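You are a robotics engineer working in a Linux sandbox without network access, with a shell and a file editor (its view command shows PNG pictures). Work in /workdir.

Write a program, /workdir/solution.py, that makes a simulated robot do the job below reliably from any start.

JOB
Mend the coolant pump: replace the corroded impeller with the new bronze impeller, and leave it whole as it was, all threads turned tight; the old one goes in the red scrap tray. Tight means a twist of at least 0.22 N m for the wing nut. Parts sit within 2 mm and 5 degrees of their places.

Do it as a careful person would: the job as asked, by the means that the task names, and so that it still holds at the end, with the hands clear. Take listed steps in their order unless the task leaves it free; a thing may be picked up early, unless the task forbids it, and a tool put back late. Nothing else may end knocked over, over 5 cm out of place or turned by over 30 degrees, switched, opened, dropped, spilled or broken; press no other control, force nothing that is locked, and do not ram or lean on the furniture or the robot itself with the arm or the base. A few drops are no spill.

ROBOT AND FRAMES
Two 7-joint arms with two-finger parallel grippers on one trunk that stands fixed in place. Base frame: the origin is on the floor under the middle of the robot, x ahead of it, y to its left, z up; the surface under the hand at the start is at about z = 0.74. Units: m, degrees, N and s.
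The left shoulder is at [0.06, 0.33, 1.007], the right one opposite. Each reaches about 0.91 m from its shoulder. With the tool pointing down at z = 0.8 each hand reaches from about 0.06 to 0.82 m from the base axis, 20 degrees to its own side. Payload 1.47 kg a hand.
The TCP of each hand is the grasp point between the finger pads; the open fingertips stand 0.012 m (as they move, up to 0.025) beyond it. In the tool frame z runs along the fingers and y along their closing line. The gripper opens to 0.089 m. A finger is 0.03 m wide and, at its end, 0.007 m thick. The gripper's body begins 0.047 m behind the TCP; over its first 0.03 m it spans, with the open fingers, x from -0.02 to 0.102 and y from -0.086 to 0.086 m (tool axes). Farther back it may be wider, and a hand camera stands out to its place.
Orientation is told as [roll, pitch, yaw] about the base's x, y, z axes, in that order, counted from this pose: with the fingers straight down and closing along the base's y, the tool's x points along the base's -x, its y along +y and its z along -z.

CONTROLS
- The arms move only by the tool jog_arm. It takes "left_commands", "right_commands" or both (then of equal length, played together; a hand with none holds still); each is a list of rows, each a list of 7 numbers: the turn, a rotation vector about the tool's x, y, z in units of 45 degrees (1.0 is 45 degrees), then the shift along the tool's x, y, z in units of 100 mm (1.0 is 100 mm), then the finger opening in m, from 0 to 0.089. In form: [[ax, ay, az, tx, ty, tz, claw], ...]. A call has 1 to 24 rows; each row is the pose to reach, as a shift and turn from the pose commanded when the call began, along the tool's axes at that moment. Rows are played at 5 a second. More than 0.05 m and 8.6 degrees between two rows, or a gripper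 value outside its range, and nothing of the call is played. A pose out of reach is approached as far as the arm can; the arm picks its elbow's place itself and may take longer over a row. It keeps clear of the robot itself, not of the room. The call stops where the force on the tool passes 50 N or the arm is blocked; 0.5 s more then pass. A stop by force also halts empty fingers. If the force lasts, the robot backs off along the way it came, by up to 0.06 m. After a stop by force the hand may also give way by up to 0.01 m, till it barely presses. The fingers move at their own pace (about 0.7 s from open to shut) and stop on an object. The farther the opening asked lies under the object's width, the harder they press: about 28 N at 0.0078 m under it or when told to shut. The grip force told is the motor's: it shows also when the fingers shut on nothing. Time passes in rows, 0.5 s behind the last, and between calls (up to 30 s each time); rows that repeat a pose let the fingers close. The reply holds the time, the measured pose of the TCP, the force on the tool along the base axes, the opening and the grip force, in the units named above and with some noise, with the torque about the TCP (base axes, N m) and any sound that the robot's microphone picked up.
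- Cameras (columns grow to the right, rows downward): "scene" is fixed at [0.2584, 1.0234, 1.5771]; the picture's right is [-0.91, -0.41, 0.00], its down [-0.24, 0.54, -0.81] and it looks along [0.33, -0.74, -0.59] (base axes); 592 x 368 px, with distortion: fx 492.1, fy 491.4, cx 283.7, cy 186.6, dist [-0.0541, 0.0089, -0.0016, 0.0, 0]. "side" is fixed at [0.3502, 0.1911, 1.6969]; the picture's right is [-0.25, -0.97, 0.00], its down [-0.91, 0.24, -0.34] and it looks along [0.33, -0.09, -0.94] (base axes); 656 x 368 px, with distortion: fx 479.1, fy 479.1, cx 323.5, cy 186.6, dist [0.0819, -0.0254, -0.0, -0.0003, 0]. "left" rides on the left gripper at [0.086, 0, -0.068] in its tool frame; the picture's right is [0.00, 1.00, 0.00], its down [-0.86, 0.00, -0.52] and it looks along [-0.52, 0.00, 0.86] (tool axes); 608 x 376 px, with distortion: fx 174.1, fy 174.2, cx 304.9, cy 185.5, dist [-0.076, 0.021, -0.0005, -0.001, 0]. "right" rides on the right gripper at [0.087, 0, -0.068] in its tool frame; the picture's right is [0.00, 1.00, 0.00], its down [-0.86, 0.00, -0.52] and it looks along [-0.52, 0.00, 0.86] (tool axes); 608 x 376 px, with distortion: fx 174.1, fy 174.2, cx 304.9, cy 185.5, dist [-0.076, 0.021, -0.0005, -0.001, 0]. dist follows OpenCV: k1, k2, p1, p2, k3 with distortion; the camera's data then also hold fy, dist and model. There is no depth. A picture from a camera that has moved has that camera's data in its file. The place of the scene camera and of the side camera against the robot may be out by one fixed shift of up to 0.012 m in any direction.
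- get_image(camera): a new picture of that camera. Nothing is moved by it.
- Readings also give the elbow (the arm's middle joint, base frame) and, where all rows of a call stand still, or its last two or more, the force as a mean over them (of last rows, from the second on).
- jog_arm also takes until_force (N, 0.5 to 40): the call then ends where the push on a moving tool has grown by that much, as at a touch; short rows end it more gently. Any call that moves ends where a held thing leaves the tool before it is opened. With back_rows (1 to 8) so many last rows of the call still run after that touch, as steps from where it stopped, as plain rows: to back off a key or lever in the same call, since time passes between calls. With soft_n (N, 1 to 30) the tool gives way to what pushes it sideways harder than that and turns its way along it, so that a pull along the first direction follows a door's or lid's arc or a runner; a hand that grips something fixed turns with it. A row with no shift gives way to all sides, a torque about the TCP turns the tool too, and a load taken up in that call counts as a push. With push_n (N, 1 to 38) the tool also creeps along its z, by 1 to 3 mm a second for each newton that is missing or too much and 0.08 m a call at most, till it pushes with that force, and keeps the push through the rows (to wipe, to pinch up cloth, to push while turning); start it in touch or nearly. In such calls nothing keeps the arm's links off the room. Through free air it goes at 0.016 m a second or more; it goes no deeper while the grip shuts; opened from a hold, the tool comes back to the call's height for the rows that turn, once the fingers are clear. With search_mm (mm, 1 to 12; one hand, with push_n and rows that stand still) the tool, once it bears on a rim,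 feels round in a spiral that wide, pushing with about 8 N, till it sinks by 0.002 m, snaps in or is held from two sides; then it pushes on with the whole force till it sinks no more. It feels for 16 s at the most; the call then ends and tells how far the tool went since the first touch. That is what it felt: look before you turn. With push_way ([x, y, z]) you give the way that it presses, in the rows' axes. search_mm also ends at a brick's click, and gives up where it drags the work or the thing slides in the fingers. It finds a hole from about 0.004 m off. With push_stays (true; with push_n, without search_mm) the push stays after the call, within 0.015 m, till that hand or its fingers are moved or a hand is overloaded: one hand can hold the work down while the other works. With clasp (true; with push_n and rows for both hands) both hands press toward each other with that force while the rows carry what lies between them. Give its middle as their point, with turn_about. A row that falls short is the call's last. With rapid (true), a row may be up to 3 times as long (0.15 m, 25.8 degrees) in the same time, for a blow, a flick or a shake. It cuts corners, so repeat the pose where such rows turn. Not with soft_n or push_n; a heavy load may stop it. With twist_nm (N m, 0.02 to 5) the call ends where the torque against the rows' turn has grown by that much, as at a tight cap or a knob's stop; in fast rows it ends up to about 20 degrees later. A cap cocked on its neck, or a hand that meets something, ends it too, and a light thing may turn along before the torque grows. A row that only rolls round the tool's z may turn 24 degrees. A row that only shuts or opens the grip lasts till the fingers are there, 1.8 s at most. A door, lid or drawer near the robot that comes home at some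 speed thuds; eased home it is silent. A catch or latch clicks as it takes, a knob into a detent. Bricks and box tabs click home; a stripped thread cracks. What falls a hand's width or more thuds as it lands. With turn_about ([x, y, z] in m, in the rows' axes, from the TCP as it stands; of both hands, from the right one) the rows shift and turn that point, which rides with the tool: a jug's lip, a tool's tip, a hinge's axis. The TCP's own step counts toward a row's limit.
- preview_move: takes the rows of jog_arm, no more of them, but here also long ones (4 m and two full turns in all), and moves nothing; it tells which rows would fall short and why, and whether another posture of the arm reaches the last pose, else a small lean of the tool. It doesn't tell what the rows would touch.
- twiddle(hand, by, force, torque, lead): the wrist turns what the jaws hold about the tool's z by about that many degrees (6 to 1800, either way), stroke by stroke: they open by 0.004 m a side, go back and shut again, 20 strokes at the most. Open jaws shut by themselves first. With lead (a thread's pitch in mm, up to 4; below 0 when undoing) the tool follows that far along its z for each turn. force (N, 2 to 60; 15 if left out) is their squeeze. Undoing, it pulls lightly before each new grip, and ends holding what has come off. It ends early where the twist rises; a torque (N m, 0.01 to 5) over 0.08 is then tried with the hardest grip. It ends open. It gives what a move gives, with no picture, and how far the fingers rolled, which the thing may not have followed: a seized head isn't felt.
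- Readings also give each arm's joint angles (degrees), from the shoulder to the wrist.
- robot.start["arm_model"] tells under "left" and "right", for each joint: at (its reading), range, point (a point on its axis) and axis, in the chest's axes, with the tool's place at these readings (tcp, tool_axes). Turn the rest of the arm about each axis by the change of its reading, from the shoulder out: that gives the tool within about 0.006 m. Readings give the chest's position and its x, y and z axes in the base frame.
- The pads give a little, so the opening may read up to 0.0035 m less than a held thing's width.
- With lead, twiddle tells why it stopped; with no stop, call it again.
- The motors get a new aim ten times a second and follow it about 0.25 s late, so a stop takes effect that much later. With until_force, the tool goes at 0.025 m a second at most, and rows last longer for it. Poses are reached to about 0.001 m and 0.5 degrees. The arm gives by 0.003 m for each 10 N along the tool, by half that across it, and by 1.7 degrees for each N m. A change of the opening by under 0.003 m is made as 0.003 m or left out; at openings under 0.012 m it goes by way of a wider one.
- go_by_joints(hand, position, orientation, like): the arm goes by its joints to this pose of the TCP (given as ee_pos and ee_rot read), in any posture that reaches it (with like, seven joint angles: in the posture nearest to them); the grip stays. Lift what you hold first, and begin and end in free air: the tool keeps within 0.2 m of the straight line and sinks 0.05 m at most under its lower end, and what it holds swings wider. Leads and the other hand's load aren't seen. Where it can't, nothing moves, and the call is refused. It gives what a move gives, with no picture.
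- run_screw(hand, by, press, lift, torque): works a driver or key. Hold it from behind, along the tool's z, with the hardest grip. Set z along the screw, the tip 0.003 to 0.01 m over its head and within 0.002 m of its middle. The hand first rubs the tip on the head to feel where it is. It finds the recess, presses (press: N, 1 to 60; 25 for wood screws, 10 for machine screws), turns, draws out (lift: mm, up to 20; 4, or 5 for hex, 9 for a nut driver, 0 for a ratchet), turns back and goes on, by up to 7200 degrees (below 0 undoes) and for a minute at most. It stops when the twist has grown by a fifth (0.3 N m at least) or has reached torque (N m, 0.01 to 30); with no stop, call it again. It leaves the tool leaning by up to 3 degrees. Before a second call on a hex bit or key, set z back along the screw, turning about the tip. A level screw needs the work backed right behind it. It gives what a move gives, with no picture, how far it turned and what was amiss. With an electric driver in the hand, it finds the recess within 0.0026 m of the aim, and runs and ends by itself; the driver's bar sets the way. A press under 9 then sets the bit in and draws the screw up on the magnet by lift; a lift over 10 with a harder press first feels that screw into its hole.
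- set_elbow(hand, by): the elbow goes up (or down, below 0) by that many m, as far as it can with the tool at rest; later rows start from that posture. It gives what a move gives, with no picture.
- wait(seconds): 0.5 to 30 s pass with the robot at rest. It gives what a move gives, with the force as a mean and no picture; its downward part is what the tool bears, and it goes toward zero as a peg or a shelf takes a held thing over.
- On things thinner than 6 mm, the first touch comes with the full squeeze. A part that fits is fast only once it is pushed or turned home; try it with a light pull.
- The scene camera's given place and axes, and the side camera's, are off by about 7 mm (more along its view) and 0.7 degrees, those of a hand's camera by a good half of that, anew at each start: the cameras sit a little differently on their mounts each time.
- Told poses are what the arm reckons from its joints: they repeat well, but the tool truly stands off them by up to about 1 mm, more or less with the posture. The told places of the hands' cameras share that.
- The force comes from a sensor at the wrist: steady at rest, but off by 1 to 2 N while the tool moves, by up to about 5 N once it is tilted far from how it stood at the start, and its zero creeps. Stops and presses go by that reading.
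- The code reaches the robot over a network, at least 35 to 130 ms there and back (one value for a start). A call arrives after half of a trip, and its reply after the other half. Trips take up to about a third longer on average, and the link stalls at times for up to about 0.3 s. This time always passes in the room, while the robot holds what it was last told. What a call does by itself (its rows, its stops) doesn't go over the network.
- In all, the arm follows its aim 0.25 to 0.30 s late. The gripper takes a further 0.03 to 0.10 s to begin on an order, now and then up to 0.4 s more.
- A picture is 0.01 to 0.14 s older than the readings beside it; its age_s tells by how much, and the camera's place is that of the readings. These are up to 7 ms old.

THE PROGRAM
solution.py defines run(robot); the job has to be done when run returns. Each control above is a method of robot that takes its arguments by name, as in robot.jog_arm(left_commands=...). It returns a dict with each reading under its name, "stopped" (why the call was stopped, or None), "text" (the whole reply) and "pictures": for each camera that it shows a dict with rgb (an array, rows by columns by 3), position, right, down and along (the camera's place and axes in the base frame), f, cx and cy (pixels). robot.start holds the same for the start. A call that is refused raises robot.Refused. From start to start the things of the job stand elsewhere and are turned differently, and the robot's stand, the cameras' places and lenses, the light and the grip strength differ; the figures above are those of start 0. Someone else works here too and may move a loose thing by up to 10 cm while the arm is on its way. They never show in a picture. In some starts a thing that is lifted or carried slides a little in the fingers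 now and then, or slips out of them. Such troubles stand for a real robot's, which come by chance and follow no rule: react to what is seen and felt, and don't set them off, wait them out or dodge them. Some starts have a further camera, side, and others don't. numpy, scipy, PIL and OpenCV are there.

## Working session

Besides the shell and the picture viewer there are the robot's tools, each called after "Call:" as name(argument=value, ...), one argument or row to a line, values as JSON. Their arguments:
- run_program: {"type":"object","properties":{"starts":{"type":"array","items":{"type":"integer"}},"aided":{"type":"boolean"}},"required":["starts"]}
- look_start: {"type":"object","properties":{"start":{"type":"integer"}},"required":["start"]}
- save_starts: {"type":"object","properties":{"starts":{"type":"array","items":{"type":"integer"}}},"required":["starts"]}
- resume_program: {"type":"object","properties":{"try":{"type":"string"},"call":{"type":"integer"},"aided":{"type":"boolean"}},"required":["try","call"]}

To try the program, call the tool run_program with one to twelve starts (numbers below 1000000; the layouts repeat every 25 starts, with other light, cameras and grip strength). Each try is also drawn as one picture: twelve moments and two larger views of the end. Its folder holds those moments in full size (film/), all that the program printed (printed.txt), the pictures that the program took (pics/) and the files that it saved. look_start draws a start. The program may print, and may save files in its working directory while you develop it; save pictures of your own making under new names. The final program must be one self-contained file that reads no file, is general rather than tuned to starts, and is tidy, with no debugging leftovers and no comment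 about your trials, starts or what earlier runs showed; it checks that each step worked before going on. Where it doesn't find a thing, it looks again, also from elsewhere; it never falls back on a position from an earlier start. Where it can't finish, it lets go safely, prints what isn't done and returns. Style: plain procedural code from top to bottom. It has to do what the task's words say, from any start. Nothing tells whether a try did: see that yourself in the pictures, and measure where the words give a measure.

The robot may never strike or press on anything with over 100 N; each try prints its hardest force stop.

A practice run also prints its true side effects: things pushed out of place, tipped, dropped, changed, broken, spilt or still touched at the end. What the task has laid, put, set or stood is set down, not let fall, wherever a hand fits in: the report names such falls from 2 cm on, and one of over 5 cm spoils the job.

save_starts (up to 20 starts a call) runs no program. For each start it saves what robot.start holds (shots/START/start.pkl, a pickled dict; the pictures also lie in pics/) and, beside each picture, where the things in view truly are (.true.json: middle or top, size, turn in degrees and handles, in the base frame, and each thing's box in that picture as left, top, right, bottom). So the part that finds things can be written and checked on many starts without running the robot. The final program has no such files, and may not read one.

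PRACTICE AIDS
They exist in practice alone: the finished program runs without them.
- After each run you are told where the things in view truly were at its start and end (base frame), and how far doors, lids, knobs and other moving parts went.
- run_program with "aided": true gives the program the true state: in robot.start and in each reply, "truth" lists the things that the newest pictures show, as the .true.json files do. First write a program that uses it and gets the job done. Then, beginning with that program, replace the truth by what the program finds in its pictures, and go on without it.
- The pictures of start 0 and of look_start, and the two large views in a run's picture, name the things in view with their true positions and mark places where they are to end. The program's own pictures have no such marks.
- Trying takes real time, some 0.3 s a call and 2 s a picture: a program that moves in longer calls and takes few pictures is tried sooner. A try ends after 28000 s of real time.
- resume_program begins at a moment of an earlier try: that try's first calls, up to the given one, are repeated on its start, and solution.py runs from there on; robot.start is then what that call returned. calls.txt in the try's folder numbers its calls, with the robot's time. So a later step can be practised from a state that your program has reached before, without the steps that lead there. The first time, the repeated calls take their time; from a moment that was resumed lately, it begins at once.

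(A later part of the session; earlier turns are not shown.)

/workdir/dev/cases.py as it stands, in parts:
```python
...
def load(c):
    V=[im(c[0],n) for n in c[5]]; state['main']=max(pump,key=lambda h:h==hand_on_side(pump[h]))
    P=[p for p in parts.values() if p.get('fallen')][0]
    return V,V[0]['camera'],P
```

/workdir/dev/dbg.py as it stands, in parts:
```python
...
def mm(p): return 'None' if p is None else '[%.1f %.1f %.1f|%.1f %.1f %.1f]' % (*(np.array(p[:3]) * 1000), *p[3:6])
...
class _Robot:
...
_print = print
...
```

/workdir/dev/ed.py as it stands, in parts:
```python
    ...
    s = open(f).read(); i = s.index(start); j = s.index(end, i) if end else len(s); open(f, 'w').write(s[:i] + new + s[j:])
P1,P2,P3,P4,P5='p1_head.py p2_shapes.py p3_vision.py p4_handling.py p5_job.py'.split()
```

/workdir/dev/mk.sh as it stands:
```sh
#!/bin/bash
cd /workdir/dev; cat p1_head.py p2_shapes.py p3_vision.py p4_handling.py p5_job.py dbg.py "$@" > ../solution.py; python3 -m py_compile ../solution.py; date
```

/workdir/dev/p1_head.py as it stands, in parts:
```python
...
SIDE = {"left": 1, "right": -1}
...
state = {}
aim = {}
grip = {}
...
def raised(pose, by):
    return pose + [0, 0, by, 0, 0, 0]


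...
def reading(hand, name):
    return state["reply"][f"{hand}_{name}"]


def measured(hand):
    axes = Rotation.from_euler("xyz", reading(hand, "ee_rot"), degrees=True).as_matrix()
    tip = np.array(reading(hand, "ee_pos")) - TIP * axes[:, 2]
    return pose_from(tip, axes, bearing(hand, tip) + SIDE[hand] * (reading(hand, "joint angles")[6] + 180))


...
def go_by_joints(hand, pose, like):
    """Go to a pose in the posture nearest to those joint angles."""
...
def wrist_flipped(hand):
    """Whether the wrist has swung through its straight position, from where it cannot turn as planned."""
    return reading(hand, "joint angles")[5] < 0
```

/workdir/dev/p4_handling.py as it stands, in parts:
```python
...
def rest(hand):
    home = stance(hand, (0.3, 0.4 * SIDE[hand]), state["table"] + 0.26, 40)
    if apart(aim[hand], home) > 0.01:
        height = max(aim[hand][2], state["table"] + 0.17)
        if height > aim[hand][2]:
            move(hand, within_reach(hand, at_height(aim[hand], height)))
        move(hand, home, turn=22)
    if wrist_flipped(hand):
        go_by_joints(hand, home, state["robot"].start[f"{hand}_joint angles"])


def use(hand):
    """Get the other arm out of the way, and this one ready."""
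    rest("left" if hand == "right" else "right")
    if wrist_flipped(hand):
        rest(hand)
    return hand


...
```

```bash
cd /workdir/dev; cat dbg.py; echo ------; cat e22.py; echo -----; cat e18.py; echo ----; ls ../runs | tail -8; tail -30 ../runs/035_start17/log.txt | cut -c1-220; echo; tail -12 ../runs/035_start17/calls.txt | cut -c1-250
```

```text
import pickle, traceback, time as _time
np.set_printoptions(precision=4, suppress=True, linewidth=200)
def mm(p): return 'None' if p is None else '[%.1f %.1f %.1f|%.1f %.1f %.1f]' % (*(np.array(p[:3]) * 1000), *p[3:6])
_log = open('log.txt', 'w')
def L(*a):
    _log.write('%6.1f #%d ' % (state['reply']['t'], _calls[0]) + ' '.join(str(x) for x in a) + '\n'); _log.flush()
_calls = [0]; _n = [0]
class _Robot:
    def __init__(s, r): s.r = r
    def __getattr__(s, k):
        f = getattr(s.r, k)
        if k in ('start', 'Refused'): return f
        def g(**kw):
            r = f(**kw); _calls[0] += 1
            if r.get('truth'): state['truth'] = r['truth']
            ex = [l[:130] for l in r.get('text', '').split('\n') if l and not l.startswith(('t:', 'stops so far', 'left_', 'right_', 'chest', 'left joints allow', 'right joints allow')) and 'changed by as much' not in l]
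            if ex and k != 'get_image': L('   !!', k, ex)
            return r
        return g
def show(hand, tag=''):
    r = state['reply']; q = measured(hand)
    L(tag, hand[0], mm(q), 'F', r[hand+'_force'], 'T', r[hand+'_ft_torque'], 'o', r[hand+'_opening'], r[hand+'_gripper_force'])
_look = look
def look(camera):
    v = _look(camera)
    pickle.dump(({k: x for k, x in v.items() if k != 'image'}, dict(mount), state.get('truth'), {k: dict(p, shape=p['shape']['name']) for k, p in parts.items()}, dict(pump), state['table']), open('im_%03d.pkl' % _n[0], 'wb'))
    L('   look', _n[0], camera); _n[0] += 1
    return v
def tr(name, near=None):
    T = [t for t in state.get('truth', []) if t['name'] == name]
    if near is not None: T = sorted(T, key=lambda t: apart(t['centre'], near))[:1]
    return [(t['centre'], t['yaw'], t['tilt']) for t in T]
def _trp(part):
    n = part['shape']['name']; return tr({'cover': 'pump cover', 'scrap tray': 'red scrap tray'}.get(n, n), part.get('pose') if not state.get('held') or state['held'][1] is not part else aim[state['held'][0]]) or ''
def _wrap(name, after, before=None):
    if name not in globals(): return
    f = globals()[name]
    def g(*a, **k):
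        b = before(*a, **k) if before else None
        r = f(*a, **k); after(r, b, *a, **k); return r
    globals()[name] = g
_wrap('fit', lambda r, b, views, shape, pose, *a, **k: L('     fit', shape.get('name', 'pump'), mm(r[0]), 'd', np.round((r[0] - pose)[:3] * 1000, 1), 'q %.2f' % r[1], mount[k['calibrate']] if k.get('calibrate') else ''))
_wrap('plan_grip', lambda r, b, part, *a: L('  plan', part['shape']['name'], mm(part['pose']), r and (r[0], mm(r[1]), mm(r[2])), 'cpu %.1f' % (_time.process_time() - b)), lambda *a: _time.process_time())
_wrap('lower', lambda r, b, hand, *a, **k: show(hand, '  lower %s sank %.1f' % (r, (b - aim[hand][2]) * 1000)), lambda hand, *a, **k: aim[hand][2])
_wrap('set_fingers', lambda r, b, hand, o: show(hand, '  fingers %.3f' % o))
_wrap('check_grip', lambda r, b, hand, part, *a: L('  grip', mm(b), '->', mm(part['in_hand']), _trp(part)), lambda hand, part, *a: part['in_hand'].copy())
_wrap('release', lambda r, b, hand, part: L('  released', part['shape']['name'], mm(part['pose']), _trp(part)))
_wrap('spin', lambda r, b, hand, nut, angle, *a, **k: (L('  spin', round(angle), a, '->', r, 'turned %.0f' % (nut['pose'][3] - b), 'wing %.0f' % ((nut['pose'][3] + 90) % 180 - 90), _trp(nut)), show(hand, '     ')), lambda hand, nut, *a, **k: nut['pose'][3])
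_wrap('recover', lambda r, b: None, lambda: L('RECOVER', [reading(h, 'opening') for h in SIDE], [(t['name'], t['centre'], t['tilt']) for t in state.get('truth', []) if 'centre' in t and t['name'] != 'leaflet']))
def _save(tag):
    pickle.dump(dict(parts={k: dict(p, shape=p['shape']['name']) for k, p in parts.items()}, pump=dict(pump), mount=dict(mount), aim=dict(aim), grip=dict(grip), calls=_calls[0],
        state={k: v for k, v in state.items() if k not in ('robot', 'reply', 'held', 'truth')}), open('st_%d.pkl' % _calls[0], 'wb'))
_wrap('persist', lambda *a: None, lambda step, *a: (L('STEP', step.__name__), _save(step.__name__)))
def restore(robot, path):
    d = pickle.load(open(path, 'rb')) if isinstance(path, str) else pickle.loads(path)
    shapes = {s['name']: s for s in (NUT, COVER, OLD_IMPELLER, NEW_IMPELLER, TRAY)}
    parts.update({k: dict(p, shape=shapes[p['shape']]) for k, p in d['parts'].items()}); pump.update(d['pump']); mount.update(d['mount']); aim.update(d['aim']); grip.update(d['grip'])
    state.update(d['state'], robot=_Robot(robot), reply=robot.start, held=None); _calls[0] = d['calls']
if 'run' in globals():
    _run = run
    def run(robot):
        state['truth'] = robot.start.get('truth') or []
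        _run(_Robot(robot))
_wrap('find_fallen', lambda r, b, hand, part: L('  FOUND', part['shape']['name'], mm(part['pose']), part['loose'], _trp(part)))
_wrap('locate', lambda r, b, hand, part: L('  located', part['shape']['name'], r, mm(part['pose']), _trp(part)))

_wrap('go_by_joints', lambda r, b, hand, pose, like: b[5] < 0 and L('  UNFLIP', b, reading(hand, 'joint angles'), mm(measured(hand))), lambda hand, *a: list(reading(hand, 'joint angles')))
_print = print
def print(*a): _print(*a); L('PRINT', *a)
------
def run(robot):
    S = pickle.load(open('/workdir/shots/17/start.pkl', 'rb'))
    state.update(robot=robot, reply=robot.start, table=0.74, held=None, stopped=set(SIDE))
    for h in SIDE: aim[h] = measured(h); grip[h] = 0.05
    def pr(tag): _print(tag, mm(measured('left')), reading('left', 'joint angles'), reading('left', 'elbow'), [l[:300] for l in state['reply']['text'].split('\n') if 'reach' in l or 'allow' in l])
    pr('start'); rest('right'); _print(S['left_joint angles'], reading('right', 'joint angles'))
    for home in (stance('left', (0.3, 0.4), 1.0, 40), stance('left', (0.4, 0.35), 1.05, 40), stance('left', (0.45, 0.35), 1.1, 180)):
        move('left', home, turn=22); pr('moved')
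        tcp, axes = tool_frame(home)
        angles = Rotation.from_matrix(axes @ DOWN).as_euler("xyz", degrees=True)
        try:
            state['reply'] = robot.go_by_joints(hand='left', position=tcp.tolist(), orientation=angles.tolist(), like=list(S['left_joint angles'])); pr('ok'); break
        except robot.Refused as e: _print('refused', e)
-----
_rng = np.random.default_rng(int(_time.time() * 1000) % 100000)
def nuts_true(): return [(t['centre'], t['yaw'], t['tilt']) for t in state.get('truth', []) if t['name'] == 'wing nut' and t['centre'][2] < 0.8]
_wrap('stand_up', lambda *a: L('STOOD', nuts_true()), lambda nut: L('STANDING', mm(nut['pose']), [k for k, f in enumerate(forms_of(NUT)) if f is nut['shape']], nuts_true()))
def topple(k):
    nut = parts[k]
    hand, spot = pick_up(nut, free_spot(nut, state['main']), 10)
    spot = spot + [_rng.uniform(-0.02, 0.05), _rng.uniform(-0.05, 0.05), 0, 0, 0, 0]
    p = pose_of(*spot[:2], state['table'] + _rng.uniform(0.04, 0.07), bearing(hand, spot) + SIDE[hand] * 180)
    p = mounted(pose_of(0, 0, 0, 0, (_rng.uniform(-20, 20), 50)), p)
    travel(hand, p, part=nut); set_fingers(hand, 0.046); state['held'] = None
    move(hand, raised(aim[hand], 0.03))
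    nut.update(pose=at_height(spot, state['table']), fallen=hand)
    L('TOPPLED')
def run(robot):
    state['truth'] = robot.start.get('truth') or []
    state.update(robot=_Robot(robot), reply=robot.start, table=0.74, held=None, stopped=set(SIDE))
    for hand in SIDE:
        aim[hand], grip[hand] = measured(hand), 0.089
    survey()
    k = 1
    try:
        persist(remove_nut, k)
        while state['reply']['t'] < 800:
            persist(topple, k)
            persist(lambda: None)
    except Trouble as e:
        L('TROUBLE', e, nuts_true()); recover()
_wrap('set_fingers', lambda r, b, hand, o: L('   TRUE', nuts_true()))
_wrap('lower', lambda r, b, hand, *a, **k: L('   TRUE', nuts_true()))
_wrap('travel', lambda r, b, hand, *a, **k: k.get('part') and L('   TRUE travel', nuts_true()))
----
033_start21
033_start22
033_start24
033_start4
033_start9
034_start17
035_start17
036_start17
 429.8 #0   UNFLIP [104.3, 23.7, -137.1, 123.7, -163.5, -74.9, 16.7] [104.3, 23.7, -137.1, 123.7, -163.5, -74.9, 16.7] [298.5 399.0 1000.6|56.4 -0.2 0.1]

190 417.3 s go_by_joints
191 418.1 s jog_arm
192 418.3 s get_image
193 420.1 s jog_arm
194 421.0 s jog_arm
195 421.1 s get_image
196 423.8 s jog_arm
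197 424.7 s jog_arm
198 424.9 s get_image
199 426.1 s jog_arm
200 429.8 s jog_arm
201 433.7 s jog_arm
```

```bash
cd /workdir/dev; cat e21.py; echo ----; cat ../runs/035_start17/printed.txt | cut -c1-400; echo ----; cat ../runs/036_start17/printed.txt | cut -c1-500; tail -5 ../runs/036_start17/calls.txt
```

```text
def run(robot):
    restore(robot, '/workdir/runs/031_start107/st_163.pkl')
    state['truth'] = robot.start.get('truth') or []
    for h in SIDE: aim[h] = measured(h); grip[h] = 0.046
    state['stopped'] = set(SIDE)
    parts['old'].update(pose=pose_of(0.608, -0.097, state['table']), loose=True, fallen='right')
    persist(scrap_old_impeller)
    for hand in SIDE: rest(hand)
----
start [298.5 399.1 1000.6|56.4 -0.2 0.1] [104.3, 23.6, -137.1, 123.7, -163.5, -74.9, 16.7] [0.0739, 0.2422, 1.291] []
used [298.5 399.0 1000.6|56.4 -0.2 0.1] [104.3, 23.7, -137.1, 123.7, -163.5, -74.9, 16.7] [0.0741, 0.2409, 1.2909] ["right joints allow a turn about the tool's z of: [360.0, -130.0]"]
moved [506.8 -24.7 805.5|22.3 0.2 -0.1] [46.1, 78.0, -57.5, 23.7, -124.6, -88.8, 48.6] [0.295, 0.1501, 1.04] ['left hand out of reach, approached as far as the arm can: row 14 (row 14: the arm is stretched; short by 0.02 m and 1.0 degrees)', "left joints allow a turn about the tool's z of: [220.0, -130.0]"]
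----
start [298.5 399.1 1000.6|56.4 -0.2 0.1] [104.3, 23.6, -137.1, 123.7, -163.5, -74.9, 16.7] [0.0739, 0.2422, 1.291] []
[39.7, -14.9, -14.2, 119.3, -3.8, 75.2, -153.1] [30.9, -56.7, -30.3, 143.4, -24.8, 89.4, -110.3]
moved [300.5 399.9 1000.5|56.5 0.0 -0.4] [104.2, 23.8, -137.1, 123.7, -163.3, -74.5, 16.5] [0.0741, 0.2409, 1.2909] ["left joints allow a turn about the tool's z of: [200.0, -200.0]"]
ok [300.3 399.9 999.7|56.4 0.0 -0.1] [15.1, -50.9, -21.2, 144.6, -16.4, 84.4, -120.7] [-0.1251, 0.3992, 1.2298] []
198 424.9 s get_image
199 426.1 s jog_arm
200 429.8 s jog_arm
201 431.2 s jog_arm
202 437.0 s go_by_joints
```

```bash
cd /workdir/dev; ls ../runs/035_start17/; cat > e23.py <<'EOF'
def run(robot):
    S = pickle.load(open('/workdir/shots/17/start.pkl', 'rb'))
    class R(_Robot):
        def __getattr__(s, k):
            if k == 'start': return S
            f = _Robot.__getattr__(s, k)
            if k != 'go_by_joints': return f
            def g(**kw):
                try: return f(**kw)
                except robot.Refused as e:
                    _print('refused', e, kw); raise
            return g
    state.update(robot=R(robot), reply=robot.start, table=0.74, held=None, stopped=set(SIDE))
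    for h in SIDE: aim[h] = measured(h); grip[h] = 0.05
    def pr(tag): _print(tag, mm(measured('left')), reading('left', 'joint angles'), reading('left', 'elbow'), [l[:300] for l in state['reply']['text'].split('\n') if 'reach' in l or 'allow' in l])
    pr('start'); use('left'); pr('used'); use('left'); pr('used')
EOF
./mk.sh e23.py
```

```text
calls.txt
film
film.png
log.txt
pics
printed.txt
solution.py
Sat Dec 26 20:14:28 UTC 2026
```

Call:
resume_program(
  try="033_start17",
  call=198,
)

```text
start 17: the program ran to its end; ended at 436 s after 4 calls; force stops 0; side effects: none; picture: runs/037_start17/film.png
truly, at the start (base frame, m): bronze impeller middle [0.596, 0.279, 0.754], turned -94.0 degrees; pump cover middle [0.621, 0.03, 0.824], turned -90.0 degrees; wing nut middle [0.676, 0.03, 0.822], turned -90.0 degrees; wing nut middle [0.577, 0.087, 0.822], turned -90.0 degrees; wing nut middle [0.577, -0.027, 0.822], turned -90.0 degrees; corroded impeller middle [0.61, 0.03, 0.797], turned -90.0 degrees; scrap top [0.527, -0.212, 0.744], turned -117.0 degrees; red scrap tray middle [0.527, -0.212, 0.755], turned -117.0 degrees
truly, at the end (base frame, m): bronze impeller middle [0.596, 0.279, 0.754], turned -94.0 degrees; pump cover middle [0.621, 0.03, 0.824], turned -90.0 degrees; wing nut middle [0.676, 0.03, 0.822], turned -90.0 degrees; wing nut middle [0.516, -0.042, 0.75], turned 137.0 degrees; wing nut middle [0.577, -0.027, 0.822], turned -90.0 degrees; corroded impeller middle [0.61, 0.03, 0.797], turned -90.0 degrees; scrap top [0.527, -0.212, 0.744], turned -117.0 degrees; red scrap tray middle [0.527, -0.212, 0.755], turned -117.0 degrees
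start [298.5 399.1 1000.6|56.4 -0.2 0.1] [104.3, 23.6, -137.1, 123.7, -163.5, -74.9, 16.7] [0.0739, 0.2422, 1.291] []
refused it found no way there; nothing moved {'hand': 'left', 'position': [0.3, 0.4, 1.025], 'orientation': [0.0, 0.0, 56.26020470831196], 'like': [39.7, -14.9, -14.2, 119.3, -3.8, 75.2, -153.1]}
used [298.5 399.0 1000.6|56.4 -0.2 0.1] [104.3, 23.7, -137.1, 123.7, -163.5, -74.9, 16.7] [0.0741, 0.2409, 1.2909] ["right joints allow a turn about the tool's z of: [360.0, -130.0]"]
used [300.0 400.0 1000.2|56.1 0.2 0.1] [16.8, -51.2, -22.1, 144.3, -17.3, 85.1, -119.9] [-0.124, 0.4061, 1.228] []
```

```bash
cd /workdir/dev; cat ed.py; python3 - <<'EOF'
exec(open('ed.py').read())
import re
s=open('p4_handling.py').read()
old='''    if wrist_flipped(hand):
        go_by_joints(hand, home, state["robot"].start[f"{hand}_joint angles"])
'''
new='''    for rise in np.linspace(0, 0.1, 6):
        if wrist_flipped(hand):
            go_by_joints(hand, raised(home, rise), state["robot"].start[f"{hand}_joint angles"])
'''
assert old in s
open('p4_handling.py','w').write(s.replace(old,new))
EOF
./mk.sh e18.py
```

```text
def sub(f, a, b, n=1):
    s = open(f).read(); assert s.count(a) >= 1, (f, a); open(f, 'w').write(s.replace(a, b) if n == 0 else s.replace(a, b, n))
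def cut(f, start, end, new):
    s = open(f).read(); i = s.index(start); j = s.index(end, i) if end else len(s); open(f, 'w').write(s[:i] + new + s[j:])
P1,P2,P3,P4,P5='p1_head.py p2_shapes.py p3_vision.py p4_handling.py p5_job.py'.split()
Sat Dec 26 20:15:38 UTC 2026
```

Call:
run_program(
  starts=[9,17,4,21],
  aided=true,
)

```text
start 9: the program ran to its end; ended at 1253 s after 654 calls; force stops 0; side effects: none; picture: runs/038_start9/film.png
truly, at the start (base frame, m): bronze impeller middle [0.59, 0.204, 0.754], turned -75.0 degrees; pump cover middle [0.621, 0.03, 0.824], turned -90.0 degrees; wing nut middle [0.676, 0.03, 0.822], turned -90.0 degrees; wing nut middle [0.577, 0.087, 0.822], turned -90.0 degrees; wing nut middle [0.577, -0.027, 0.822], turned -90.0 degrees; corroded impeller middle [0.61, 0.03, 0.797], turned -90.0 degrees; scrap top [0.651, -0.287, 0.744], turned -79.0 degrees; red scrap tray middle [0.651, -0.287, 0.755], turned -79.0 degrees
truly, at the end (base frame, m): bronze impeller middle [0.59, 0.204, 0.754], turned -75.0 degrees; pump cover middle [0.621, 0.03, 0.824], turned -90.0 degrees; wing nut middle [0.676, 0.03, 0.822], turned -90.0 degrees; wing nut middle [0.433, -0.037, 0.747], turned -135.0 degrees; wing nut middle [0.577, -0.027, 0.822], turned -90.0 degrees; corroded impeller middle [0.61, 0.03, 0.797], turned -90.0 degrees; scrap top [0.651, -0.287, 0.744], turned -79.0 degrees; red scrap tray middle [0.651, -0.287, 0.755], turned -79.0 degrees
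a wing nut does not stand yet; trying again
a wing nut does not stand yet; trying again
a wing nut does not stand yet; trying again
a wing nut does not stand yet; trying again
a wing nut does not stand yet; trying again
a wing nut does not stand yet; trying again
a wing nut does not stand yet; trying again
a wing nut does not stand yet; trying again
a wing nut does not stand yet; trying again
a wing nut does not stand yet; trying again
a wing nut does not stand yet; trying again
a wing nut does not stand yet; trying again

start 17: the program ran to its end; ended at 449 s after 198 calls; force stops 0; side effects: none; picture: runs/038_start17/film.png
truly, at the start (base frame, m): bronze impeller middle [0.596, 0.279, 0.754], turned -94.0 degrees; pump cover middle [0.621, 0.03, 0.824], turned -90.0 degrees; wing nut middle [0.676, 0.03, 0.822], turned -90.0 degrees; wing nut middle [0.577, 0.087, 0.822], turned -90.0 degrees; wing nut middle [0.577, -0.027, 0.822], turned -90.0 degrees; corroded impeller middle [0.61, 0.03, 0.797], turned -90.0 degrees; scrap top [0.527, -0.212, 0.744], turned -117.0 degrees; red scrap tray middle [0.527, -0.212, 0.755], turned -117.0 degrees
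truly, at the end (base frame, m): bronze impeller middle [0.596, 0.279, 0.754], turned -94.0 degrees; pump cover middle [0.621, 0.03, 0.824], turned -90.0 degrees; wing nut middle [0.676, 0.03, 0.822], turned -90.0 degrees; wing nut middle [0.541, 0.022, 0.754], turned -23.0 degrees; wing nut middle [0.577, -0.027, 0.822], turned -90.0 degrees; corroded impeller middle [0.61, 0.03, 0.797], turned -90.0 degrees; scrap top [0.527, -0.212, 0.744], turned -117.0 degrees; red scrap tray middle [0.527, -0.212, 0.755], turned -117.0 degrees

start 4: the program ran to its end; ended at 311 s after 136 calls; force stops 0; side effects: none; picture: runs/038_start4/film.png
truly, at the start (base frame, m): bronze impeller middle [0.737, -0.015, 0.754], turned -109.0 degrees; pump cover middle [0.622, -0.07, 0.824], turned -90.0 degrees; wing nut middle [0.676, -0.07, 0.822], turned -90.0 degrees; wing nut middle [0.577, -0.013, 0.822], turned -90.0 degrees; wing nut middle [0.577, -0.127, 0.822], turned -90.0 degrees; corroded impeller middle [0.61, -0.07, 0.797], turned -90.0 degrees; scrap top [0.638, -0.288, 0.744], turned -114.0 degrees; red scrap tray middle [0.638, -0.288, 0.755], turned -114.0 degrees
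truly, at the end (base frame, m): bronze impeller middle [0.737, -0.015, 0.754], turned -109.0 degrees; pump cover middle [0.622, -0.07, 0.824], turned -90.0 degrees; wing nut middle [0.676, -0.07, 0.822], turned -90.0 degrees; wing nut middle [0.546, -0.017, 0.756], turned -85.0 degrees; wing nut middle [0.577, -0.127, 0.822], turned -90.0 degrees; corroded impeller middle [0.61, -0.07, 0.797], turned -90.0 degrees; scrap top [0.638, -0.288, 0.744], turned -114.0 degrees; red scrap tray middle [0.638, -0.288, 0.755], turned -114.0 degrees

start 21: the program ran to its end; ended at 514 s after 271 calls; force stops 0; side effects: none; picture: runs/038_start21/film.png
truly, at the start (base frame, m): bronze impeller middle [0.474, 0.015, 0.754], turned -19.0 degrees; pump cover middle [0.621, -0.02, 0.824], turned -90.0 degrees; wing nut middle [0.676, -0.02, 0.822], turned -90.0 degrees; wing nut middle [0.577, 0.037, 0.822], turned -90.0 degrees; wing nut middle [0.577, -0.077, 0.822], turned -90.0 degrees; corroded impeller middle [0.61, -0.02, 0.797], turned -90.0 degrees; scrap top [0.61, -0.238, 0.744], turned -55.0 degrees; red scrap tray middle [0.61, -0.238, 0.755], turned -55.0 degrees
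truly, at the end (base frame, m): bronze impeller middle [0.474, 0.015, 0.754], turned -19.0 degrees; pump cover middle [0.622, -0.02, 0.824], turned -90.0 degrees; wing nut middle [0.676, -0.02, 0.822], turned -90.0 degrees; wing nut middle [0.556, -0.099, 0.758], turned -164.0 degrees; wing nut middle [0.577, -0.077, 0.822], turned -90.0 degrees; corroded impeller middle [0.61, -0.02, 0.797], turned -90.0 degrees; scrap top [0.61, -0.238, 0.744], turned -55.0 degrees; red scrap tray middle [0.61, -0.238, 0.755], turned -55.0 degrees; leaflet middle [0.87, 0.022, 0.873], turned -96.0 degrees
a wing nut does not stand yet; trying again
the wing nut slipped out of the fingers; trying again
```

```bash
cd /workdir/runs; for s in 9 17 4 21; do echo == $s; grep -E "TOPPLED|STANDING|STOOD|TROUBLE|UNFLIP|PRINT|FOUND" 038_start$s/log.txt | cut -c1-200 | head -60; done
```

```text
== 9
 179.8 #84 TOPPLED
 219.9 #103   FOUND wing nut [519.9 -44.3 739.5|2304.3 0.0 0.0] True [([0.52, -0.044, 0.75], -36.0, 0)]
 257.5 #117 TOPPLED
 294.0 #139   FOUND wing nut [509.6 29.7 739.9|2148.0 0.0 0.0] True [([0.513, 0.029, 0.747], 78.0, 120)]
 294.0 #139 STANDING [509.6 29.7 739.9|2148.0 0.0 0.0] [3] [([0.513, 0.029, 0.747], 78.0, 120)]
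 367.4 #170   FOUND wing nut [432.7 56.5 740.3|2027.3 0.0 0.0] True [([0.43, 0.055, 0.747], -42.0, 120)]
 367.4 #170 PRINT a wing nut does not stand yet; trying again
 392.1 #184   FOUND wing nut [432.3 57.3 741.1|2027.8 0.0 0.0] True [([0.43, 0.055, 0.747], -42.0, 120)]
 392.1 #184 STANDING [432.3 57.3 741.1|2027.8 0.0 0.0] [3] [([0.43, 0.055, 0.747], -42.0, 120)]
 440.4 #212   FOUND wing nut [437.9 -42.2 741.0|1934.7 0.0 0.0] True [([0.436, -0.04, 0.747], -135.0, 120)]
 440.4 #212 PRINT a wing nut does not stand yet; trying again
 462.8 #226   FOUND wing nut [438.1 -43.5 740.1|1934.4 0.0 0.0] True [([0.436, -0.04, 0.747], -135.0, 120)]
 462.8 #226 STANDING [438.1 -43.5 740.1|1934.4 0.0 0.0] [3] [([0.436, -0.04, 0.747], -135.0, 120)]
 518.2 #256   FOUND wing nut [435.0 -39.2 740.7|1936.8 0.0 0.0] True [([0.433, -0.037, 0.747], -133.0, 120)]
 518.2 #256 PRINT a wing nut does not stand yet; trying again
 541.3 #270   FOUND wing nut [435.4 -40.2 740.2|1936.6 0.0 0.0] True [([0.433, -0.037, 0.747], -133.0, 120)]
 541.3 #270 STANDING [435.4 -40.2 740.2|1936.6 0.0 0.0] [3] [([0.433, -0.037, 0.747], -133.0, 120)]
 595.2 #300   FOUND wing nut [435.0 -39.9 740.8|1937.8 0.0 0.0] True [([0.433, -0.037, 0.747], -132.0, 120)]
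 595.2 #300 PRINT a wing nut does not stand yet; trying again
 618.2 #314   FOUND wing nut [435.6 -40.9 740.3|1937.8 0.0 0.0] True [([0.433, -0.037, 0.747], -132.0, 120)]
 618.2 #314 STANDING [435.6 -40.9 740.3|1937.8 0.0 0.0] [3] [([0.433, -0.037, 0.747], -132.0, 120)]
 673.6 #344   FOUND wing nut [436.8 -40.0 740.7|1935.1 0.0 0.0] True [([0.435, -0.038, 0.747], -135.0, 120)]
 673.6 #344 PRINT a wing nut does not stand yet; trying again
 697.4 #358   FOUND wing nut [437.0 -41.1 740.3|1934.7 0.0 0.0] True [([0.435, -0.038, 0.747], -135.0, 120)]
 697.4 #358 STANDING [437.0 -41.1 740.3|1934.7 0.0 0.0] [3] [([0.435, -0.038, 0.747], -135.0, 120)]
 754.5 #388   FOUND wing nut [436.5 -40.4 740.6|1936.4 0.0 0.0] True [([0.434, -0.038, 0.747], -134.0, 120)]
 754.5 #388 PRINT a wing nut does not stand yet; trying again
 779.2 #402   FOUND wing nut [436.8 -41.6 740.0|1935.8 0.0 0.0] True [([0.434, -0.038, 0.747], -134.0, 120)]
 779.2 #402 STANDING [436.8 -41.6 740.0|1935.8 0.0 0.0] [3] [([0.434, -0.038, 0.747], -134.0, 120)]
 834.6 #432   FOUND wing nut [435.8 -40.5 741.1|1938.0 0.0 0.0] True [([0.434, -0.038, 0.747], -132.0, 120)]
 834.6 #432 PRINT a wing nut does not stand yet; trying again
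 860.4 #446   FOUND wing nut [436.1 -41.5 740.3|1937.9 0.0 0.0] True [([0.434, -0.038, 0.747], -132.0, 120)]
 860.4 #446 STANDING [436.1 -41.5 740.3|1937.9 0.0 0.0] [3] [([0.434, -0.038, 0.747], -132.0, 120)]
 918.2 #476   FOUND wing nut [435.1 -39.0 740.7|1933.2 0.0 0.0] True [([0.433, -0.036, 0.747], -137.0, 120)]
 918.2 #476 PRINT a wing nut does not stand yet; trying again
 942.3 #490   FOUND wing nut [435.4 -40.1 740.3|1933.0 0.0 0.0] True [([0.433, -0.036, 0.747], -137.0, 120)]
 942.3 #490 STANDING [435.4 -40.1 740.3|1933.0 0.0 0.0] [3] [([0.433, -0.036, 0.747], -137.0, 120)]
 997.6 #520   FOUND wing nut [435.3 -38.7 740.6|1935.5 0.0 0.0] True [([0.433, -0.036, 0.747], -134.0, 120)]
 997.6 #520 PRINT a wing nut does not stand yet; trying again
1023.5 #534   FOUND wing nut [435.7 -39.7 740.1|1935.4 0.0 0.0] True [([0.433, -0.036, 0.747], -134.0, 120)]
1023.5 #534 STANDING [435.7 -39.7 740.1|1935.4 0.0 0.0] [3] [([0.433, -0.036, 0.747], -134.0, 120)]
1078.8 #564   FOUND wing nut [434.6 -39.2 740.7|1938.1 0.0 0.0] True [([0.432, -0.037, 0.747], -132.0, 120)]
1078.8 #564 PRINT a wing nut does not stand yet; trying again
1104.7 #578   FOUND wing nut [435.0 -40.1 740.2|1937.8 0.0 0.0] True [([0.432, -0.037, 0.747], -132.0, 120)]
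1104.7 #578 STANDING [435.0 -40.1 740.2|1937.8 0.0 0.0] [3] [([0.432, -0.037, 0.747], -132.0, 120)]
1161.7 #608   FOUND wing nut [436.3 -39.7 740.8|1940.2 0.0 0.0] True [([0.434, -0.037, 0.747], -130.0, 120)]
1161.7 #608 PRINT a wing nut does not stand yet; trying again
1189.2 #622   FOUND wing nut [436.4 -40.5 740.4|1939.9 0.0 0.0] True [([0.434, -0.037, 0.747], -130.0, 120)]
1189.2 #622 STANDING [436.4 -40.5 740.4|1939.9 0.0 0.0] [3] [([0.434, -0.037, 0.747], -130.0, 120)]
1245.8 #652   FOUND wing nut [434.7 -39.4 740.7|1934.7 0.0 0.0] True [([0.433, -0.037, 0.747], -135.0, 120)]
1245.8 #652 PRINT a wing nut does not stand yet; trying again
1245.8 #652 TROUBLE too many attempts went wrong [([0.433, -0.037, 0.747], -135.0, 120)]
== 17
 176.4 #84 TOPPLED
 229.1 #106   FOUND wing nut [530.8 9.7 739.1|2283.6 0.0 0.0] True [([0.528, 0.014, 0.748], -147.0, 90)]
 229.1 #106 STANDING [530.8 9.7 739.1|2283.6 0.0 0.0] [2] [([0.528, 0.014, 0.748], -147.0, 90)]
 286.7 #134   FOUND wing nut [452.0 -39.3 739.6|2307.4 0.0 0.0] True [([0.452, -0.039, 0.75], 147.0, 0)]
 286.7 #134 STOOD [([0.452, -0.039, 0.75], 147.0, 0)]
 308.1 #148 TOPPLED
 448.4 #198 TROUBLE the wing nut is nowhere to be seen [([0.541, 0.022, 0.754], -23.0, 165)]
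== 4
 173.1 #84 TOPPLED
 310.6 #136 TROUBLE the wing nut is nowhere to be seen [([0.546, -0.017, 0.756], -85.0, 90)]
== 21
 175.4 #85 TOPPLED
 184.8 #95   FOUND wing nut [459.8 -65.6 739.1|2357.2 0.0 0.0] True [([0.459, -0.065, 0.75], 18.0, 0)]
 204.8 #109 TOPPLED
 247.3 #130   FOUND wing nut [474.4 -59.7 740.1|2439.5 0.0 0.0] True [([0.473, -0.059, 0.75], 10.0, 180)]
 247.3 #130 STANDING [474.4 -59.7 740.1|2439.5 0.0 0.0] [4] [([0.473, -0.059, 0.75], 10.0, 180)]
 308.6 #158   FOUND wing nut [478.7 156.2 742.3|2392.4 0.0 0.0] True [([0.474, 0.152, 0.748], -37.0, 90)]
 308.6 #158 PRINT a wing nut does not stand yet; trying again
 333.2 #173   FOUND wing nut [477.5 155.3 740.9|2393.0 0.0 0.0] True [([0.474, 0.152, 0.748], -37.0, 90)]
 333.2 #173 STANDING [477.5 155.3 740.9|2393.0 0.0 0.0] [1] [([0.474, 0.152, 0.748], -37.0, 90)]
 361.3 #185 PRINT the wing nut slipped out of the fingers; trying again
 390.0 #208   FOUND wing nut [445.5 125.3 738.5|2353.9 0.0 0.0] True [([0.445, 0.125, 0.75], -166.0, 0)]
 412.4 #221 TOPPLED
 513.6 #271 TROUBLE the wing nut is nowhere to be seen [([0.556, -0.099, 0.758], -164.0, 180)]
```

```bash
cd /workdir/runs; sed -n '/^ 462.8 #226 STANDING/,/^ 518.2/p' 038_start9/log.txt | grep -v "  fit" | cut -c1-220; for d in 033_start*; do echo == $d;  grep -E "STANDING|STOOD|TROUBLE|PRINT" $d/log.txt | cut -c1-150 ; done | head -120
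```

```text
 462.8 #226 STANDING [438.1 -43.5 740.1|1934.4 0.0 0.0] [3] [([0.436, -0.04, 0.747], -135.0, 120)]
 462.8 #226   plan wing nut [438.1 -43.5 740.1|1934.4 0.0 0.0] ('left', '[438.1 -43.5 737.1|134.4 0.0 0.0]', '[464.0 4.0 737.2|-5.6 0.0 0.0]') cpu 0.0
 482.8 #234   fingers 0.000 l [438.9 -43.5 739.5|134.5 -0.1 -0.1] F [0.3, 0.7, 3.8] T [-0.02, 0.0, -0.02] o 0.0388 26.6
 482.8 #234    TRUE [([0.436, -0.04, 0.747], -135.0, 120)]
 488.4 #239    TRUE travel [([0.427, -0.03, 0.787], -134.0, 82)]
 497.7 #241   lower True sank 36.4 l [432.1 -36.6 748.8|135.7 -26.5 -27.1] F [-0.2, 0.5, 0.4] T [-0.02, -0.03, -0.02] o 0.0388 27.1
 497.7 #241    TRUE [([0.426, -0.031, 0.752], -134.0, 82)]
 498.8 #242   fingers 0.054 l [432.1 -36.7 748.8|135.7 -26.5 -27.1] F [-0.3, 0.2, 0.0] T [-0.01, -0.05, 0.0] o 0.0536 0.0
 498.8 #242    TRUE [([0.433, -0.037, 0.747], -133.0, 120)]
 499.8 #243   released wing nut [431.5 -36.0 748.9|1935.6 -26.4 -27.1] [([0.433, -0.037, 0.747], -133.0, 120)]
 512.5 #250    look 36 left
 515.3 #253    look 37 left
 518.2 #256    look 38 left
== 033_start1
 206.2 #103 STANDING [558.6 110.2 739.4|2044.6 0.0 0.0] [4] [([0.558, 0.108, 0.75], 155.0, 180)]
 266.0 #129 PRINT a wing nut does not stand yet; trying again
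 284.8 #141 STANDING [576.3 419.1 738.7|2387.6 0.0 0.0] [1] [([0.574, 0.415, 0.748], -42.0, 90)]
 342.5 #176 STOOD [([0.557, 0.423, 0.75], -96.0, 0)]
 502.9 #240 TROUBLE the wing nut is nowhere to be seen [([0.588, 0.185, 0.756], -159.0, 90)]
== 033_start12
 427.4 #170 TROUBLE the wing nut is nowhere to be seen [([0.617, 0.135, 0.758], 169.0, 180)]
== 033_start17
 230.1 #103 STANDING [520.9 -50.1 739.9|2324.9 0.0 0.0] [1] [([0.516, -0.048, 0.748], 75.0, 90)]
 303.8 #138 STOOD [([0.42, -0.024, 0.75], -28.0, 0)]
 379.6 #177 STANDING [516.7 -43.1 739.7|2025.9 0.0 0.0] [4] [([0.516, -0.042, 0.75], 137.0, 180)]
 405.4 #183 PRINT the fingers met something beside the wing nut; trying again
 424.7 #198 STANDING [515.4 -41.9 739.8|1846.6 0.0 0.0] [4] [([0.516, -0.042, 0.75], 137.0, 180)]
 460.6 #206 PRINT the fingers met something beside the wing nut; trying again
 479.6 #220 STANDING [515.2 -41.9 739.8|1846.6 0.0 0.0] [4] [([0.516, -0.042, 0.75], 137.0, 180)]
 515.7 #228 PRINT the fingers met something beside the wing nut; trying again
 534.9 #242 STANDING [515.2 -41.9 739.7|1666.5 0.0 0.0] [4] [([0.516, -0.042, 0.75], 137.0, 180)]
 568.0 #250 PRINT the fingers met something beside the wing nut; trying again
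 582.8 #261 STANDING [514.9 -41.6 739.7|1666.7 0.0 0.0] [4] [([0.516, -0.042, 0.75], 137.0, 180)]
 617.3 #269 PRINT the fingers met something beside the wing nut; trying again
 633.4 #281 STANDING [515.0 -41.8 739.5|1486.7 0.0 0.0] [4] [([0.516, -0.042, 0.75], 137.0, 180)]
 672.2 #289 PRINT the fingers met something beside the wing nut; trying again
 692.0 #303 STANDING [514.9 -41.8 739.5|1306.7 0.0 0.0] [4] [([0.516, -0.042, 0.75], 137.0, 180)]
 724.2 #311 PRINT the fingers met something beside the wing nut; trying again
 742.3 #325 STANDING [515.2 -41.7 739.6|1126.7 0.0 0.0] [4] [([0.516, -0.042, 0.75], 137.0, 180)]
 773.4 #333 PRINT the fingers met something beside the wing nut; trying again
 792.7 #347 STANDING [515.1 -41.6 739.6|946.6 0.0 0.0] [4] [([0.516, -0.042, 0.75], 137.0, 180)]
 820.7 #355 PRINT the fingers met something beside the wing nut; trying again
 834.8 #366 STANDING [514.9 -41.6 739.2|766.6 0.0 0.0] [4] [([0.516, -0.042, 0.75], 137.0, 180)]
 867.9 #374 PRINT the fingers met something beside the wing nut; trying again
 887.1 #388 STANDING [515.0 -41.6 739.3|766.8 0.0 0.0] [4] [([0.516, -0.042, 0.75], 137.0, 180)]
 921.6 #396 PRINT the fingers met something beside the wing nut; trying again
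 940.3 #410 STANDING [515.2 -41.8 739.6|766.6 0.0 0.0] [4] [([0.516, -0.042, 0.75], 137.0, 180)]
 975.3 #418 PRINT the fingers met something beside the wing nut; trying again
 975.3 #418 TROUBLE too many attempts went wrong [([0.516, -0.042, 0.75], 137.0, 180)]
== 033_start21
 209.3 #105 STANDING [520.2 -27.8 738.9|2117.8 0.0 0.0] [4] [([0.519, -0.027, 0.75], -132.0, 180)]
 238.7 #110 PRINT the fingers met something beside the wing nut; trying again
 251.7 #123 STANDING [520.4 -28.0 738.6|1938.1 0.0 0.0] [4] [([0.519, -0.027, 0.75], -132.0, 180)]
 277.9 #128 PRINT the fingers met something beside the wing nut; trying again
 291.0 #141 STANDING [520.3 -28.0 738.7|1758.1 0.0 0.0] [4] [([0.519, -0.027, 0.75], -132.0, 180)]
 322.2 #148 PRINT the wing nut slipped out of the fingers; trying again
 334.7 #162 STANDING [518.4 -26.5 739.1|1769.5 0.0 0.0] [3] [([0.52, -0.028, 0.747], -120.0, 120)]
 366.3 #170 PRINT the wing nut slipped out of the fingers; trying again
 378.5 #184 STANDING [521.1 -25.6 737.9|1775.1 0.0 0.0] [2] [([0.523, -0.027, 0.748], -117.0, 97)]
 435.8 #210 STOOD [([0.482, 0.147, 0.75], 166.0, 0)]
 490.4 #243 STANDING [510.6 -81.7 739.4|1367.0 0.0 0.0] [4] [([0.509, -0.081, 0.75], -163.0, 180)]
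 547.0 #269 PRINT a wing nut does not stand yet; trying again
 571.4 #284 STANDING [470.3 157.8 740.3|1278.6 0.0 0.0] [3] [([0.466, 0.157, 0.747], 109.0, 120)]
 617.9 #312 PRINT a wing nut does not stand yet; trying again
 643.3 #326 STANDING [483.9 157.8 740.6|1306.0 0.0 0.0] [3] [([0.481, 0.155, 0.747], 136.0, 120)]
 691.4 #354 PRINT a wing nut does not stand yet; trying again
 714.8 #368 STANDING [479.5 158.1 740.1|1309.6 0.0 0.0] [1] [([0.476, 0.155, 0.748], 140.0, 90)]
 761.6 #396 STOOD [([0.469, 0.142, 0.75], 123.0, 0)]
 807.4 #430 STANDING [500.1 -119.5 740.4|1536.4 0.0 0.0] [2] [([0.498, -0.115, 0.748], 6.0, 90)]
 862.4 #456 STOOD [([0.477, 0.144, 0.75], 166.0, 0)]
== 033_start22
 377.4 #144 TROUBLE the wing nut is nowhere to be seen [([0.623, -0.132, 0.755], 76.0, 120)]
== 033_start24
 246.0 #118 STANDING [534.1 56.3 739.7|2385.3 0.0 0.0] [1] [([0.53, 0.053, 0.748], -44.0, 90)]
 317.8 #153 PRINT a wing nut does not stand yet; trying again
 343.1 #168 STANDING [468.7 -36.5 739.9|2404.5 0.0 0.0] [2] [([0.468, -0.041, 0.748], -26.0, 90)]
 397.3 #197 STOOD [([0.434, -0.024, 0.75], -119.0, 0)]
 653.7 #313 TROUBLE the wing nut is nowhere to be seen [([0.538, 0.104, 0.753], -163.0, 136)]
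== 033_start4
 217.4 #103 STANDING [547.4 40.1 738.9|2102.3 0.0 0.0] [4] [([0.548, 0.04, 0.75], -147.0, 180)]
 276.3 #129 PRINT a wing nut does not stand yet; trying again
 301.5 #144 STANDING [451.7 37.9 740.3|2011.1 0.0 0.0] [1] [([0.448, 0.036, 0.748], 121.0, 90)]
 347.5 #172 STOOD [([0.432, 0.021, 0.75], 116.0, 0)]
 407.3 #205 STANDING [555.1 28.5 738.9|1996.9 0.0 0.0] [1] [([0.551, 0.028, 0.748], 107.0, 90)]
 434.5 #212 PRINT the wing nut does not come off; trying again
 460.7 #235 STANDING [472.6 -24.8 739.4|1995.6 0.0 0.0] [1] [([0.469, -0.025, 0.748], 105.0, 90)]
 530.9 #270 STOOD [([0.425, 0.015, 0.75], 67.0, 0)]
 583.8 #303 STANDING [419.4 -5.9 739.2|2157.7 0.0 0.0] [2] [([0.424, -0.006, 0.748], -93.0, 90)]
 626.4 #329 STOOD [([0.433, 0.024, 0.75], 151.0, 0)]
 676.6 #362 STANDING [490.3 46.2 739.6|1937.9 0.0 0.0] [4] [([0.491, 0.047, 0.75], -132.0, 180)]
 717.2 #388 PRINT a wing nut does not stand yet; trying again
 740.9 #402 STANDING [440.8 24.3 740.4|2026.9 0.0 0.0] [2] [([0.437, 0.021, 0.748], -43.0, 90)]
 801.2 #439 STOOD [([0.428, 0.016, 0.75], -31.0, 0)]
== 033_start9
 225.8 #104 STANDING [526.4 21.3 739.5|2265.3 0.0 0.0] [2] [([0.526, 0.025, 0.748], -166.0, 90)]
 307.0 #145 PRINT a wing nut does not stand yet; trying again
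 346.8 #160 STANDING [512.0 -39.0 739.7|2378.1 0.0 0.0] [1] [([0.509, -0.04, 0.748], -52.0, 90)]
 379.2 #168 PRINT the fingers met something beside the wing nut; trying again
 395.3 #179 STANDING [512.2 -38.8 739.9|2378.2 0.0 0.0] [1] [([0.509, -0.04, 0.748], -52.0, 90)]
 429.8 #187 PRINT the fingers met something beside the wing nut; trying again
 446.9 #198 STANDING [512.2 -38.9 739.6|2378.1 0.0 0.0] [1] [([0.509, -0.04, 0.748], -52.0, 90)]
 482.5 #206 PRINT the fingers met something beside the wing nut; trying again
 500.2 #218 STANDING [512.2 -39.0 739.4|2378.2 0.0 0.0] [1] [([0.509, -0.04, 0.748], -52.0, 90)]
 536.9 #226 PRINT the fingers met something beside the wing nut; trying again
 556.4 #240 STANDING [511.9 -38.9 739.6|2378.1 0.0 0.0] [1] [([0.509, -0.04, 0.748], -52.0, 90)]
 589.9 #248 PRINT the fingers met something beside the wing nut; trying again
 603.5 #259 STANDING [512.3 -39.0 739.9|2378.4 0.0 0.0] [1] [([0.509, -0.04, 0.748], -52.0, 90)]
 639.3 #267 PRINT the fingers met something beside the wing nut; trying again
 659.1 #281 STANDING [512.0 -39.1 739.5|2378.2 0.0 0.0] [1] [([0.509, -0.04, 0.748], -52.0, 90)]
 688.2 #289 PRINT the fingers met something beside the wing nut; trying again
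 702.1 #300 STANDING [512.1 -38.8 739.3|2378.2 0.0 0.0] [1] [([0.509, -0.04, 0.748], -52.0, 90)]
 732.5 #308 PRINT the fingers met something beside the wing nut; trying again
 748.4 #320 STANDING [512.2 -38.9 739.5|2378.3 0.0 0.0] [1] [([0.509, -0.04, 0.748], -52.0, 90)]
 781.0 #328 PRINT the fingers met something beside the wing nut; trying again
 802.6 #342 STANDING [512.1 -39.1 739.4|2378.0 0.0 0.0] [1] [([0.509, -0.04, 0.748], -52.0, 90)]
 866.7 #372 PRINT a wing nut does not stand yet; trying again
 890.2 #386 STANDING [441.6 -36.0 739.9|2397.4 0.0 0.0] [1] [([0.439, -0.038, 0.748], -32.0, 90)]
 908.6 #394 PRINT the fingers met something beside the wing nut; trying again
 908.6 #394 TROUBLE too many attempts went wrong [([0.439, -0.038, 0.748], -32.0, 90)]
```

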